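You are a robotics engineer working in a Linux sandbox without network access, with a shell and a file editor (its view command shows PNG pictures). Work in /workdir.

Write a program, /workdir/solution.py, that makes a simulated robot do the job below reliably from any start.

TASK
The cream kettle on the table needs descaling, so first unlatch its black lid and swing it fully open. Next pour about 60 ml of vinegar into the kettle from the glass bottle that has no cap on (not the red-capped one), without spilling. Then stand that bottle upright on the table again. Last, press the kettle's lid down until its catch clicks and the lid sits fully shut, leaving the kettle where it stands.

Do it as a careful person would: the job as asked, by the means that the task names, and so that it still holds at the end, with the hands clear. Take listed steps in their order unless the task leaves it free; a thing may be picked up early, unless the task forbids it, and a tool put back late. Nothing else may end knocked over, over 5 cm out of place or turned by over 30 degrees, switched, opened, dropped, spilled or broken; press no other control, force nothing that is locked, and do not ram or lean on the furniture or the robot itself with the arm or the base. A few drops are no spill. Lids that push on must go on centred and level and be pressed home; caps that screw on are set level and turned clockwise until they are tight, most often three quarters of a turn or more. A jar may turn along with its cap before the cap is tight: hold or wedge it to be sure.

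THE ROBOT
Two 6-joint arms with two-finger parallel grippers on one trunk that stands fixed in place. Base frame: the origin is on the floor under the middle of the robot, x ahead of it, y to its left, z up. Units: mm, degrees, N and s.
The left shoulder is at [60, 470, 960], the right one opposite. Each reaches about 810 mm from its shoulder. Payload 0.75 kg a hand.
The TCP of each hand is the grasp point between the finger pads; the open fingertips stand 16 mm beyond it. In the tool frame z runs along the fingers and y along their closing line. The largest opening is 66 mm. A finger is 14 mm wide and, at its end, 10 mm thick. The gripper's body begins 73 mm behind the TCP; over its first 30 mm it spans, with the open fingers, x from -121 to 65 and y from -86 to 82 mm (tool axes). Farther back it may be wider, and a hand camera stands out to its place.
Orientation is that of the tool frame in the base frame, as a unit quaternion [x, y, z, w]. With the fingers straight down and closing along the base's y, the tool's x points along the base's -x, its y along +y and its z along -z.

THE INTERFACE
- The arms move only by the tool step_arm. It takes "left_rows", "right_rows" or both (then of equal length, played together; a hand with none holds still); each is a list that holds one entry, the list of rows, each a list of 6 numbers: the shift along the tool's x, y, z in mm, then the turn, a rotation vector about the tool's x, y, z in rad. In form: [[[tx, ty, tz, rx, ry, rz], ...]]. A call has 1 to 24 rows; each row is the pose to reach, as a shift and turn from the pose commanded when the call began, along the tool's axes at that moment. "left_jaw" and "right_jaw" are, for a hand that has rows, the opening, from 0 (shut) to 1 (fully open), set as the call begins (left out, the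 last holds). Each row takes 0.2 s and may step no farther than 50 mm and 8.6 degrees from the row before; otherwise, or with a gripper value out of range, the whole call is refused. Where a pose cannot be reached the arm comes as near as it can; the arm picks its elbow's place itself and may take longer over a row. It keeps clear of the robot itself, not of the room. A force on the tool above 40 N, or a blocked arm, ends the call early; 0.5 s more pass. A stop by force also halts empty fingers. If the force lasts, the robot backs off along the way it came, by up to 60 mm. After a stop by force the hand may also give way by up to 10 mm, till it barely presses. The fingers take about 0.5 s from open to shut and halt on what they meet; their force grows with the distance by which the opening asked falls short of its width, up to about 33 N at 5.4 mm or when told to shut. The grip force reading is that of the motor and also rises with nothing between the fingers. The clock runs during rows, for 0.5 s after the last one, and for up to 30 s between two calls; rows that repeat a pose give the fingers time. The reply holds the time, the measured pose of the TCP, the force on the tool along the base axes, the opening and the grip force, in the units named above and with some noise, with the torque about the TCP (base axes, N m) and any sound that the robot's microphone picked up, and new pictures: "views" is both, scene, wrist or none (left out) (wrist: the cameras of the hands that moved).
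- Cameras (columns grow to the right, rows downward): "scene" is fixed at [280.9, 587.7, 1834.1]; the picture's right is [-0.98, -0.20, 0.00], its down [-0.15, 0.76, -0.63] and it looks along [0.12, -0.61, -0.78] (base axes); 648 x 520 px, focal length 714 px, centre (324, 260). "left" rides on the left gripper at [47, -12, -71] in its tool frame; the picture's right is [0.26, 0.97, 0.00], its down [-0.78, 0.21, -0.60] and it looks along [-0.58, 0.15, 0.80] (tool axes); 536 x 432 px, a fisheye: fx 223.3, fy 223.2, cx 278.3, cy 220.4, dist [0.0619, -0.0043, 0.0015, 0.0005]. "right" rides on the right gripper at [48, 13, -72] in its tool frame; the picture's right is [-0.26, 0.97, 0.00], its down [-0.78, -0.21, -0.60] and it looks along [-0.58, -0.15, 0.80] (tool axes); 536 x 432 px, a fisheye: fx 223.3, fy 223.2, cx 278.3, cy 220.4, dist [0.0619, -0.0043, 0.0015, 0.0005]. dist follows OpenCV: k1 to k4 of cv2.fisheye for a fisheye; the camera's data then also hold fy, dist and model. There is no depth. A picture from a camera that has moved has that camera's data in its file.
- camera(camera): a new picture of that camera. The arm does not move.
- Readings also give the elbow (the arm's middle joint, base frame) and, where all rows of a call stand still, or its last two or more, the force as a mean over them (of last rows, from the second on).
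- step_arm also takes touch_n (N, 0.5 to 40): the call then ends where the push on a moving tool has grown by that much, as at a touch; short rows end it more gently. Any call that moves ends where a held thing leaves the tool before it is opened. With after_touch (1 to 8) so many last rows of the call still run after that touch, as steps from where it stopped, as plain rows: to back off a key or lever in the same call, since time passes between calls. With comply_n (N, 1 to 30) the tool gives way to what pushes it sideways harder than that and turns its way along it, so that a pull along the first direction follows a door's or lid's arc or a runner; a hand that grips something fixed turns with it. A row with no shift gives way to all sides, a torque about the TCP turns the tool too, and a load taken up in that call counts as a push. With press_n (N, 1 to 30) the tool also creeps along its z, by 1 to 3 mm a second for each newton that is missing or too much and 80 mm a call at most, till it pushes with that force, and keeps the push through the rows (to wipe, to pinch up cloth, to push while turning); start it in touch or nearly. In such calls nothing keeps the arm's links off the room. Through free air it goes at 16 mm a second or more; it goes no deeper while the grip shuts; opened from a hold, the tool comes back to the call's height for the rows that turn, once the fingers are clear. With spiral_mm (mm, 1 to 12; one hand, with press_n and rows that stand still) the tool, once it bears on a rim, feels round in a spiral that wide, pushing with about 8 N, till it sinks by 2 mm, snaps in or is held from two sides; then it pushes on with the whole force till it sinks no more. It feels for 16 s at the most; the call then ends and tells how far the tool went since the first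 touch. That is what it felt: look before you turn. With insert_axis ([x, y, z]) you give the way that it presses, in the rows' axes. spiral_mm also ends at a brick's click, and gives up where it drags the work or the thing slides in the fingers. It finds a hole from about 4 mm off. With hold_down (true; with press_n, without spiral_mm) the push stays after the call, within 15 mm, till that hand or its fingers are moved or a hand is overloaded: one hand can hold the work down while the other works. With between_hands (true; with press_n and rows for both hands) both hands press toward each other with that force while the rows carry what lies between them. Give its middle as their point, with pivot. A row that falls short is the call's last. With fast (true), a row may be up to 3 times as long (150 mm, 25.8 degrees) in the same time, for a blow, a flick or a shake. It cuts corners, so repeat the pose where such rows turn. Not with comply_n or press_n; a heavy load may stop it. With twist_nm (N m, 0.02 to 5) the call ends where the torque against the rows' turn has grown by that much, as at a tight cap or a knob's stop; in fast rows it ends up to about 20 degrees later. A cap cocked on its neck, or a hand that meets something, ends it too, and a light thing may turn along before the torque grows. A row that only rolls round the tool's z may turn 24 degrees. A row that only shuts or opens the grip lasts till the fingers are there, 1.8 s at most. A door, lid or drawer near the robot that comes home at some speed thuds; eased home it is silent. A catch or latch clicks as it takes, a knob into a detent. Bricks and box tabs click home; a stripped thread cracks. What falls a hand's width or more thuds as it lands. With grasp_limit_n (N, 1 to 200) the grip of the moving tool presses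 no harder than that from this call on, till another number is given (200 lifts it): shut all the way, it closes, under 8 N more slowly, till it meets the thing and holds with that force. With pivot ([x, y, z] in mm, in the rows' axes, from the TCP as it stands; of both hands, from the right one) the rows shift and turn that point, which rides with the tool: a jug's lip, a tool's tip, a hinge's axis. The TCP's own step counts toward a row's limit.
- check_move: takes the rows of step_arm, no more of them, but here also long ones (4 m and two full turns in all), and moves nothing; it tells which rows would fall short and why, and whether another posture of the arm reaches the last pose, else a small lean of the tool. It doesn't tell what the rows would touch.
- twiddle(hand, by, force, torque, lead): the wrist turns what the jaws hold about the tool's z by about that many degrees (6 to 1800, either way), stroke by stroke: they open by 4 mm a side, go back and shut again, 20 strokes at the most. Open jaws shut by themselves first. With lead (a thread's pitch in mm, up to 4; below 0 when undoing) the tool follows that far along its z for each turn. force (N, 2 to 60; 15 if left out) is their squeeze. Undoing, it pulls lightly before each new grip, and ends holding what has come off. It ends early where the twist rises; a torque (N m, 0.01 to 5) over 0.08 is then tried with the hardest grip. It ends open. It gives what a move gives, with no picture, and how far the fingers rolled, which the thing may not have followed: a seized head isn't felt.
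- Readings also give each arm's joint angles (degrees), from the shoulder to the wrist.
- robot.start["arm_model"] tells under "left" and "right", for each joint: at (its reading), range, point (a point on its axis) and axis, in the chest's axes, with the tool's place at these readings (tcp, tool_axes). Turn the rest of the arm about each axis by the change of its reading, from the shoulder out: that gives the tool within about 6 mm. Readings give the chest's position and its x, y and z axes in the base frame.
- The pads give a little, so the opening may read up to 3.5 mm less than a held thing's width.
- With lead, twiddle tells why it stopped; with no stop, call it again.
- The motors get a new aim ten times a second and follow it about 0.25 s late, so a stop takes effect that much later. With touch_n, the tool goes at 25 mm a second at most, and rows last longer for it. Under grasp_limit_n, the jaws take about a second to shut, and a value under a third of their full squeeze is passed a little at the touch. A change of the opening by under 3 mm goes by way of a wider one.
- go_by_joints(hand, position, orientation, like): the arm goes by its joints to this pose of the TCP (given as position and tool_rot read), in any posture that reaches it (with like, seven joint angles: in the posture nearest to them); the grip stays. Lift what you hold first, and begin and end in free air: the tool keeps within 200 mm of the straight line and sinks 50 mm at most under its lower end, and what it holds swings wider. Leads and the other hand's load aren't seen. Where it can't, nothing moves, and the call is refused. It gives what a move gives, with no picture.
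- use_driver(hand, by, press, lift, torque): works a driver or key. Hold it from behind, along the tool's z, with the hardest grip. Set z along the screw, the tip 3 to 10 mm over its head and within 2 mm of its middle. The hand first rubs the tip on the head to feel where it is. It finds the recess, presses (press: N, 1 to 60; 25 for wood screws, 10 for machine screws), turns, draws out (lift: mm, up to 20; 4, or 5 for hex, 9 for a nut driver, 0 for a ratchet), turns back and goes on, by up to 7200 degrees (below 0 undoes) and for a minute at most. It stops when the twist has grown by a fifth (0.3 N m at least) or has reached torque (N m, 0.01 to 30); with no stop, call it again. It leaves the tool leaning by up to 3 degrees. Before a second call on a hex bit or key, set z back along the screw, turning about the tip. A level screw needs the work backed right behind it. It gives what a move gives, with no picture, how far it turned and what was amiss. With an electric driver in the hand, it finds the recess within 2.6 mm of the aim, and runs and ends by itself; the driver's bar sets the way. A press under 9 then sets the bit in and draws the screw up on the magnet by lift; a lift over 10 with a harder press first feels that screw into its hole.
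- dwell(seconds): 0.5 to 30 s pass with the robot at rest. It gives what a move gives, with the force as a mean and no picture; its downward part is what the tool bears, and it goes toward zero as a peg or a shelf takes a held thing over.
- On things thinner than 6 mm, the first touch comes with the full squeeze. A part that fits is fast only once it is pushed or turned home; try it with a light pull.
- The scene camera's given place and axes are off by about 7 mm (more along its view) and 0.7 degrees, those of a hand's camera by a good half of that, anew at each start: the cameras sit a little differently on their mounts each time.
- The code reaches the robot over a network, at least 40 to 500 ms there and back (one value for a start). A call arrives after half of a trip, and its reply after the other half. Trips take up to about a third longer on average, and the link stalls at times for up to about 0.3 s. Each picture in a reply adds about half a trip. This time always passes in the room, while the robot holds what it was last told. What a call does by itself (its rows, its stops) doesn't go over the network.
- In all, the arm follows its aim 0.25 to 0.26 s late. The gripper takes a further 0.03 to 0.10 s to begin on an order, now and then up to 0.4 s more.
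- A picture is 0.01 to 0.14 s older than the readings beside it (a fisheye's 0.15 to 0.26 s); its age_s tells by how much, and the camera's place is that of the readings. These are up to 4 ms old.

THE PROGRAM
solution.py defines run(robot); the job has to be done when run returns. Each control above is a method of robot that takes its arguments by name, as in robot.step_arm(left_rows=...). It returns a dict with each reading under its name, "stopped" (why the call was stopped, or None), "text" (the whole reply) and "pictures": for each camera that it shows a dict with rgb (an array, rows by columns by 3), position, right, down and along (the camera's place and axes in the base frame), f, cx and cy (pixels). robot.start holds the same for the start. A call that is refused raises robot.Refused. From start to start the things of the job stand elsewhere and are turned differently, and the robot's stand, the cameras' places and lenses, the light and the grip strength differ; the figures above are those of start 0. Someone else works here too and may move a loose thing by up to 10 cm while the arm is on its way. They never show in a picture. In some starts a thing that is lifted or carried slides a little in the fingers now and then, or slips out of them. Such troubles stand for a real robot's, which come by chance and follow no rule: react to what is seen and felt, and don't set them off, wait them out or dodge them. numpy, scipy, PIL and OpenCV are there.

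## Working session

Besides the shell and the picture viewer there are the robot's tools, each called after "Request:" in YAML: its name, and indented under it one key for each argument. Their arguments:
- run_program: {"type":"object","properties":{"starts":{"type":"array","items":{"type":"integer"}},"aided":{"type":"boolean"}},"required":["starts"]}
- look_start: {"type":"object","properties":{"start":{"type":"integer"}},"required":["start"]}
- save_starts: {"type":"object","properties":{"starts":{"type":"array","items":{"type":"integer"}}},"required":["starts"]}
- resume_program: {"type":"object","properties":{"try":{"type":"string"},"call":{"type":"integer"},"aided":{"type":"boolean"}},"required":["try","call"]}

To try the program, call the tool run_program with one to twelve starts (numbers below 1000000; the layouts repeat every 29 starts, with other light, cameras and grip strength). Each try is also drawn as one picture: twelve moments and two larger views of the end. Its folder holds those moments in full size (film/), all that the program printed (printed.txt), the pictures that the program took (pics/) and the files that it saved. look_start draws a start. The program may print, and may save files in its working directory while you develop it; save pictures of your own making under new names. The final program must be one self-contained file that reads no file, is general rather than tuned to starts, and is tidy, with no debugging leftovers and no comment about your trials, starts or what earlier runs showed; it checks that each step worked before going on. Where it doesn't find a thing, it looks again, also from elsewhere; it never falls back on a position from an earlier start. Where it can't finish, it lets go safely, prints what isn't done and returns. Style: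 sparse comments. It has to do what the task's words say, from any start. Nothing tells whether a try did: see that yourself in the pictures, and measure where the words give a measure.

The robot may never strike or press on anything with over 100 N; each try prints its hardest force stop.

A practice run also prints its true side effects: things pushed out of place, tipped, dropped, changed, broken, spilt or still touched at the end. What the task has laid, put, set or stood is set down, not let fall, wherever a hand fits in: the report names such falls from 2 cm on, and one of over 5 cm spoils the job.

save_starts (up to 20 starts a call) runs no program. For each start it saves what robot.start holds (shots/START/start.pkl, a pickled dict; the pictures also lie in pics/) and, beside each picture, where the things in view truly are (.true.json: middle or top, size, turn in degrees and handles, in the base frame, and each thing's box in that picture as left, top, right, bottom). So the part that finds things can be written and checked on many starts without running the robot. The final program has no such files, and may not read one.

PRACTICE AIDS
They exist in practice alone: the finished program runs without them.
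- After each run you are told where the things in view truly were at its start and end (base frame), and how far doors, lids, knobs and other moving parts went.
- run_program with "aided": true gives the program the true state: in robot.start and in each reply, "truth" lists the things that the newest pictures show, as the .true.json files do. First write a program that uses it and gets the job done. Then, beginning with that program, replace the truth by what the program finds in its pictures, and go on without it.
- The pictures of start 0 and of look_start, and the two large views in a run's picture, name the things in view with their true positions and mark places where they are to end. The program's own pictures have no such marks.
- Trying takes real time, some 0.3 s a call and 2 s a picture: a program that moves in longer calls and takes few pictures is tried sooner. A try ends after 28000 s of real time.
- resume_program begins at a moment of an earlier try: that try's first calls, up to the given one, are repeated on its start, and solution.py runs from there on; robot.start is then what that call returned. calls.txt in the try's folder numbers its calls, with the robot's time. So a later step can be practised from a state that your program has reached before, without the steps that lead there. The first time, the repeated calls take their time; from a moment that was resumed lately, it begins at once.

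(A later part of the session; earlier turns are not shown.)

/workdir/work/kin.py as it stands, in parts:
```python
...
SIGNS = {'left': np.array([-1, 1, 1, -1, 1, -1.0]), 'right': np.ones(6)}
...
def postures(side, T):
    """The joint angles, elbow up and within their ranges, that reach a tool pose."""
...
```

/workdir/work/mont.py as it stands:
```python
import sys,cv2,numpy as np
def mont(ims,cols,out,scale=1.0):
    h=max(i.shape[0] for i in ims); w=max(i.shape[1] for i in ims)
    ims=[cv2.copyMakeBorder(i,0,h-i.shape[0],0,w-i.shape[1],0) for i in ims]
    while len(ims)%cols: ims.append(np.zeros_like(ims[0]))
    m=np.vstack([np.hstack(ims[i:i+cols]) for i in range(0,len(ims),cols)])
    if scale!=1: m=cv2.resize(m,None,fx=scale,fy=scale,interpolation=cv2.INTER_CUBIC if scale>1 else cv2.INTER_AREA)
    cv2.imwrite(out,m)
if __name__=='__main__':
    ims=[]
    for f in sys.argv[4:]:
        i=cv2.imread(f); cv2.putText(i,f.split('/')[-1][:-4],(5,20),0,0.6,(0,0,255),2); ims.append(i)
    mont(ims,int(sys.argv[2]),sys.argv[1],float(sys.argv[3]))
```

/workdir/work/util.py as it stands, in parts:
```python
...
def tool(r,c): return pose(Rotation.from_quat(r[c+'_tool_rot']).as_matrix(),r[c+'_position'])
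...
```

View /workdir/work/v.png

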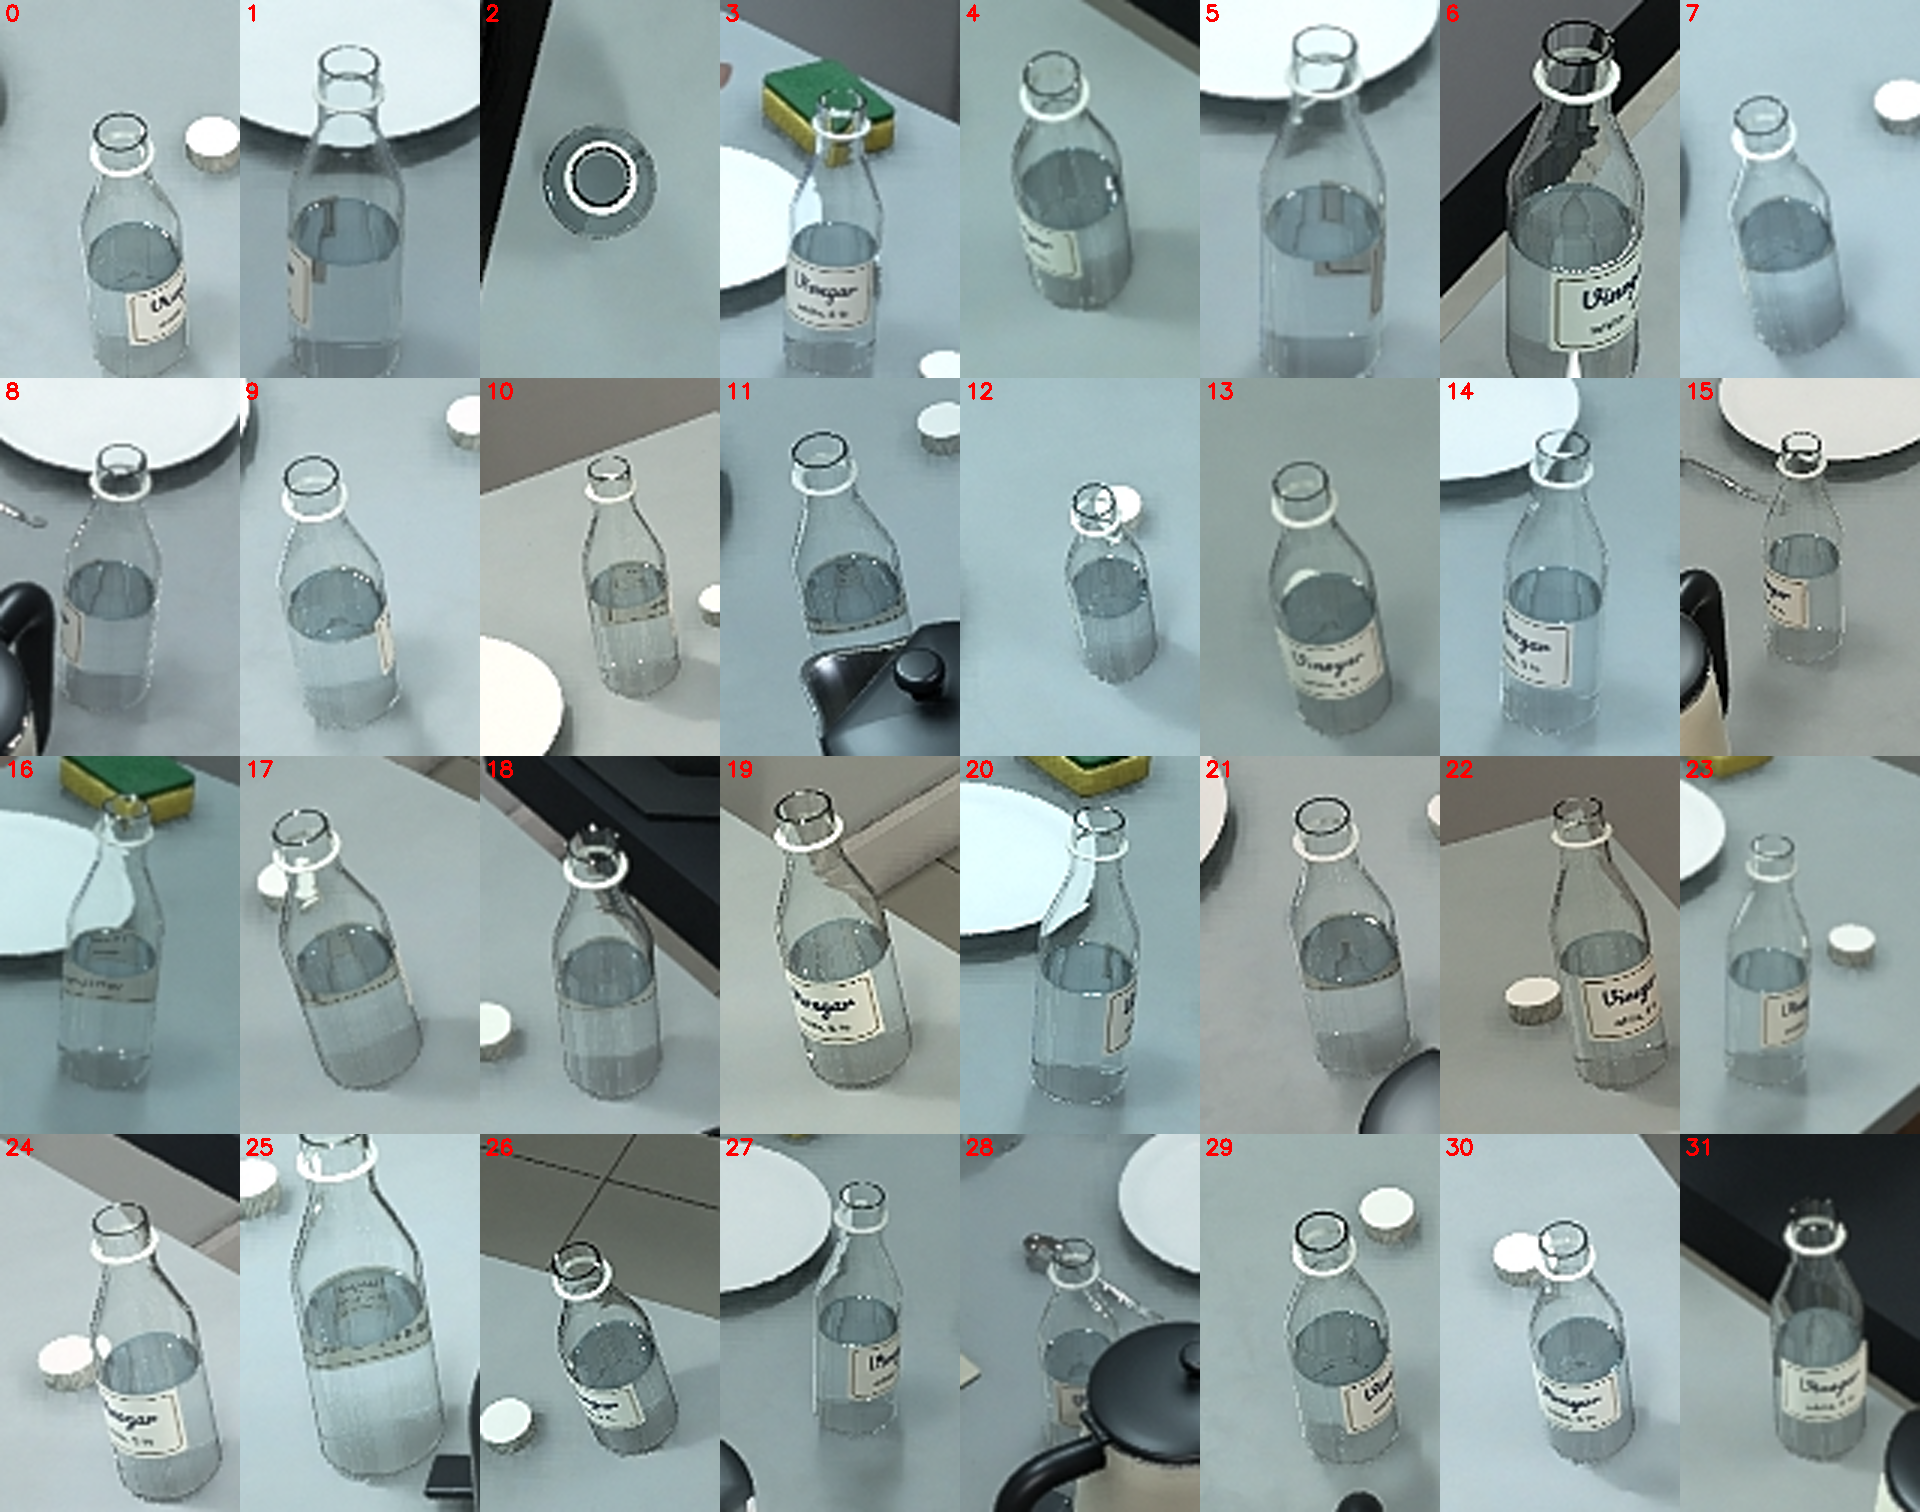

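View /workdir/work/v2.png

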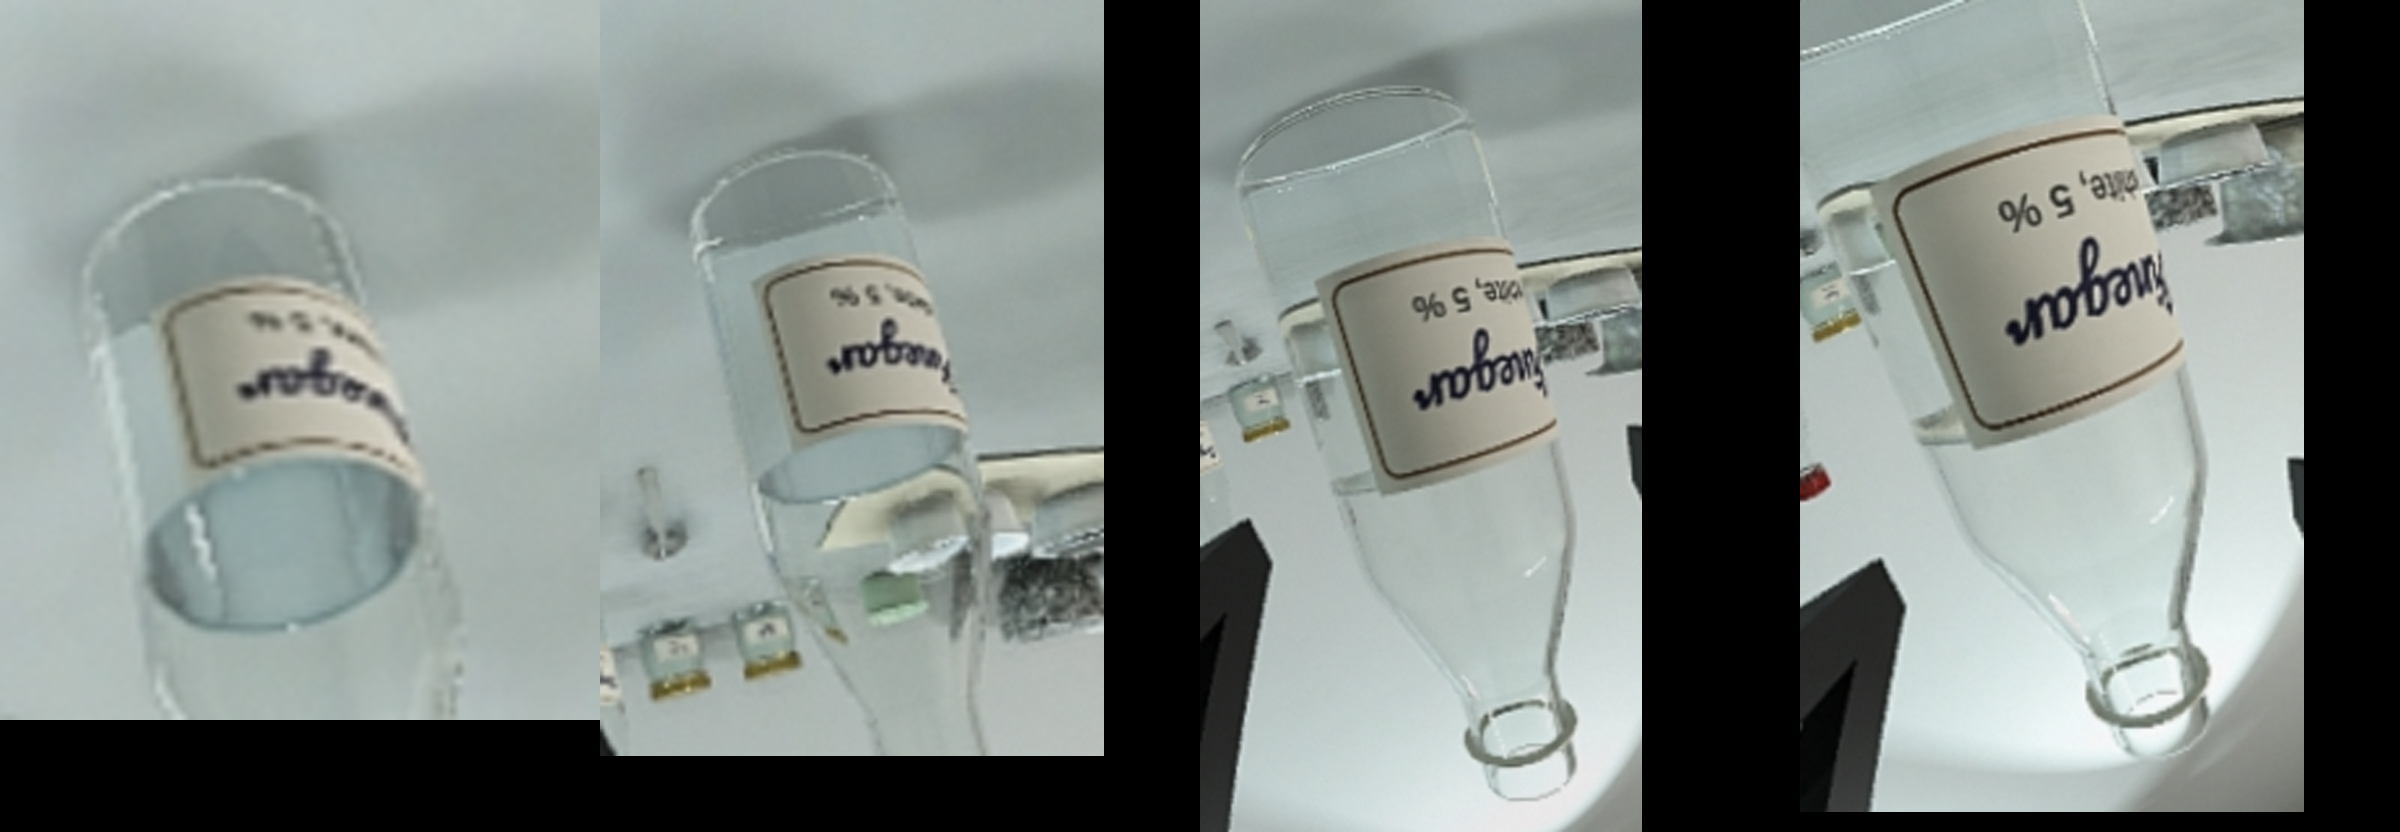

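```bash
cd /workdir; cat > /tmp/a.py <<'E'
import sys; sys.path.insert(0,'/workdir/work')
from util import *
for run,n in (('003_start0',30),('004_start0',30),('005_start9',30)):
    prev={}
    for side,tag,cmd,r in pickle.load(open(f'/workdir/runs/{run}/log.pkl','rb'))[:n]:
        if 'left_opening' not in r: continue
        q=np.delete(r[side+'_joint angles'],2)*SIGNS[side]
        o=postures(side,cmd); o2=postures(side,tool(r,side))
        if not o or not o2: continue
        qc=min(o,key=lambda a:abs(a-q).sum()); qr=min(o2,key=lambda a:abs(a-q).sum())
        print(side[0],tag[:6].ljust(6),'dcmd',(qc-prev.get(side,qc)).round(1),'err',(qr-qc).round(2),(tool(r,side)[:3,3]-cmd[:3,3]).round(1)); prev[side]=qc
    print()
E
python /tmp/a.py
```

```text
l over   dcmd [0. 0. 0. 0. 0. 0.] err [  2.72 -21.51  27.79   5.19  -4.57  -9.92] [-64.8  99.1  -9.1]
l over   dcmd [  0.  -22.4  41.9  -0.  -44.6   0. ] err [ -2.55 -20.74  17.94  22.34   6.89 -27.23] [-70.9  92.6  -5.7]
r pre    dcmd [0. 0. 0. 0. 0. 0.] err [-0.07 -0.67 -0.27 -1.16  0.92  1.05] [-0.6 -3.3  4.9]
r pre    dcmd [  0.    6.7  16.9   0.  -38.5  -0. ] err [-0.06 -0.51 -0.49  0.21  1.08 -0.69] [ 0.7 -0.3  4.2]
r pre    dcmd [ -0.   13.8   6.5  -0.  -35.3   0. ] err [-0.02 -0.67 -0.43  0.19  1.13 -0.66] [1.7 0.2 4.2]
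r pre    dcmd [  0.    9.4 -10.6   0.    1.2   0. ] err [-0.05 -0.91  1.3   0.27 -0.02 -0.71] [-4.9 -4.   0.3]
r pre    dcmd [  0.    7.2   1.    0.  -23.2  -0. ] err [-0.1  -0.59  0.03  0.01  1.05 -0.29] [ 0.6 -0.6  1.4]

l pre    dcmd [0. 0. 0. 0. 0. 0.] err [ 0.01 -0.33  0.74  0.83  0.33 -0.55] [-2.   3.5 -4. ]
l settle dcmd [-0.3  0.8 -1.8  0.4  0.8 -0.8] err [ 0.1  -0.22  0.6   0.33 -0.1   0.  ] [-0.3  2.3 -2.6]
l settle dcmd [ 0.1 -0.5  0.9 -0.1 -0.3  0.2] err [ 0.04  0.28 -0.34  0.44  0.27 -0.26] [ 1.4  0.9 -1. ]
l pre    dcmd [-3.5  6.3  2.4  0.  -9.3  0.5] err [ 0.15 -0.37 -0.25  0.42  0.27 -0.27] [0.4 2.4 4.1]
l settle dcmd [-0.3  0.2  0.6 -0.  -0.8  0. ] err [ 0.07 -0.29 -0.43  0.5   0.48 -0.33] [0.1 1.9 4.3]
l pre    dcmd [-1.3  3.8 -1.1  0.  -3.  -0.1] err [ 0.02 -0.31  0.69  0.48  0.22 -0.26] [-2.2  2.7 -2.9]
l settle dcmd [-0.2  0.6 -1.5  0.3  0.7 -0.6] err [ 0.06 -0.3   0.77  0.38 -0.2  -0.17] [-0.9  2.6 -2.8]
l at     dcmd [-0.9  2.4  0.6 -0.4 -3.2  0.5] err [ 0.03 -0.24 -0.03  0.67  0.26 -0.4 ] [0.1 2.1 1.3]
l settle dcmd [-0.2  0.2 -0.1  0.1 -0.2 -0.2] err [-0.06 -0.06 -0.05  0.84  0.31 -0.45] [-0.2  1.6 -0.6]
l settle dcmd [ 0.1 -0.1 -0.3  0.1  0.3 -0.1] err [-0.06 -0.03  0.38  0.36 -0.19  0.01] [-0.4  0.8 -2.5]
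l shut   dcmd [0. 0. 0. 0. 0. 0.] err [-0.13  0.12  0.07  0.89  0.21 -0.62] [-0.3  1.1 -3. ]
l arc6   dcmd [-1.9  2.6 -7.7  8.   7.7 -6.2] err [ 0.08  0.04  0.48  0.45  0.1  -0.41] [-0.1  2.6 -4.3]
l arc12  dcmd [-2.   3.7 -9.1  6.4  8.8 -4.3] err [ 0.22  0.01  0.52  0.28  0.08 -0.05] [ 0.7  3.3 -3.9]
l arc24  dcmd [ -4.   13.4 -28.5  10.   23.2  -4. ] err [ 0.4  -0.25  0.8   0.1  -0.21  0.24] [ 2.   3.9 -2.1]

l pre    dcmd [0. 0. 0. 0. 0. 0.] err [ 0.06  0.07  0.93  0.52  0.19 -0.42] [ 0.   3.1 -6.1]
l pre    dcmd [-1.1 -0.7  8.6  0.3 -8.   0.6] err [ 0.14  1.13 -0.39  0.03  0.74 -0.2 ] [ 1.4  0.3 -7.6]
l at     dcmd [-0.8  0.4  5.   0.1 -5.4  0.4] err [ 0.15  0.83 -0.9   0.1   0.96 -0.21] [ 1.7  0.5 -2.4]
l settle dcmd [-0.2 -0.2 -0.2  0.   0.3 -0.3] err [ 0.27  0.87 -0.5   0.17  0.43  0.  ] [ 3.1  0.8 -4.8]
l shut   dcmd [0. 0. 0. 0. 0. 0.] err [-0.09  0.6  -0.43  0.19  0.6   0.03] [ 0.  -0.2 -3. ]
l arc42  dcmd [ 19.2 -13.6  27.8 -46.6 -15.2  36.2] err [-0.53  1.62 -0.4   0.26 -0.23  0.34] [  1.9  -4.7 -10.6]
l open   dcmd [0. 0. 0. 0. 0. 0.] err [-0.03  1.61 -0.2   0.58  0.11 -0.02] [  3.2  -0.9 -12.6]
l back   dcmd [ 3.7 -1.8 -0.9  0.7  4.5 -0.4] err [-0.19  2.11  0.58  0.31 -0.23  0.07] [  3.   -2.  -19.7]
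l back   dcmd [ 5.1 -1.7 -2.1  0.6  6.3 -0.5] err [-0.1   1.89  1.    0.26 -0.41  0.34] [  3.6  -1.2 -19.4]
l pre    dcmd [-25.8  17.5 -38.2  44.8  17.5 -36. ] err [ 0.21 -0.16  1.2  -0.17 -0.55  0.18] [ 0.2  1.3 -4.9]
l pre    dcmd [-1.1 -0.7  8.6  0.3 -8.   0.6] err [ 0.17  0.94 -0.25  0.    0.31 -0.37] [ 2.1 -0.1 -6.6]
l at     dcmd [-0.8  0.4  5.   0.1 -5.4  0.4] err [ 0.37  0.27  0.01 -0.07  0.18 -0.2 ] [ 2.1  2.  -2.4]
l settle dcmd [-0.4  0.  -0.5  0.1  0.4 -0.5] err [ 0.65  0.11  0.72 -0.02 -0.43  0.12] [ 3.8  3.8 -4.8]
l shut   dcmd [0. 0. 0. 0. 0. 0.] err [ 0.32  0.03  0.53 -0.1  -0.06  0.22] [ 0.9  2.4 -3.2]
l arc52  dcmd [  5.7  -4.8   9.6 -11.5  -8.2   8.4] err [0. 0. 0. 0. 0. 0.] [0. 0. 0.]
l open   dcmd [0. 0. 0. 0. 0. 0.] err [-0.03  0.07 -0.26  0.14  0.14 -0.12] [ 0.4 -0.2  0.7]
l back   dcmd [ 1.6 -1.2 -3.4  0.   4.9 -0.4] err [-0.16  1.23 -0.01  0.24  0.04  0.06] [  1.3  -1.8 -10.3]
l back   dcmd [ 2.2 -0.8 -5.8 -0.2  6.9 -0.7] err [-0.06  1.42  0.78  0.12 -0.51  0.17] [  2.8  -2.2 -15.6]
l pre    dcmd [ -7.2   7.1 -13.5  11.3   9.4  -7.8] err [ 0.32 -0.57  0.46 -0.42 -0.39  0.34] [0.1 1.5 2.7]
l pre    dcmd [-1.1 -0.7  8.6  0.3 -8.   0.6] err [ 0.12  0.46 -1.5   0.01  0.89 -0.24] [ 2.  -0.5  4.2]
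l at     dcmd [-0.8  0.4  5.   0.1 -5.4  0.4] err [-0.14  0.28 -1.13  0.09  0.74 -0.64] [ 0.2 -1.5  3.7]
l settle dcmd [ 0.1 -0.3  1.2 -0.  -0.8  0.3] err [-0.18  0.59 -1.21 -0.    0.74 -0.66] [ 0.2 -2.6  1.6]
l shut   dcmd [0. 0. 0. 0. 0. 0.] err [-0.26  0.12 -0.79 -0.27  0.47 -0.45] [-1.7 -2.8  3.5]
l arc60  dcmd [  7.6  -6.6  11.3 -17.1  -9.7  11.7] err [0. 0. 0. 0. 0. 0.] [0. 0. 0.]
```

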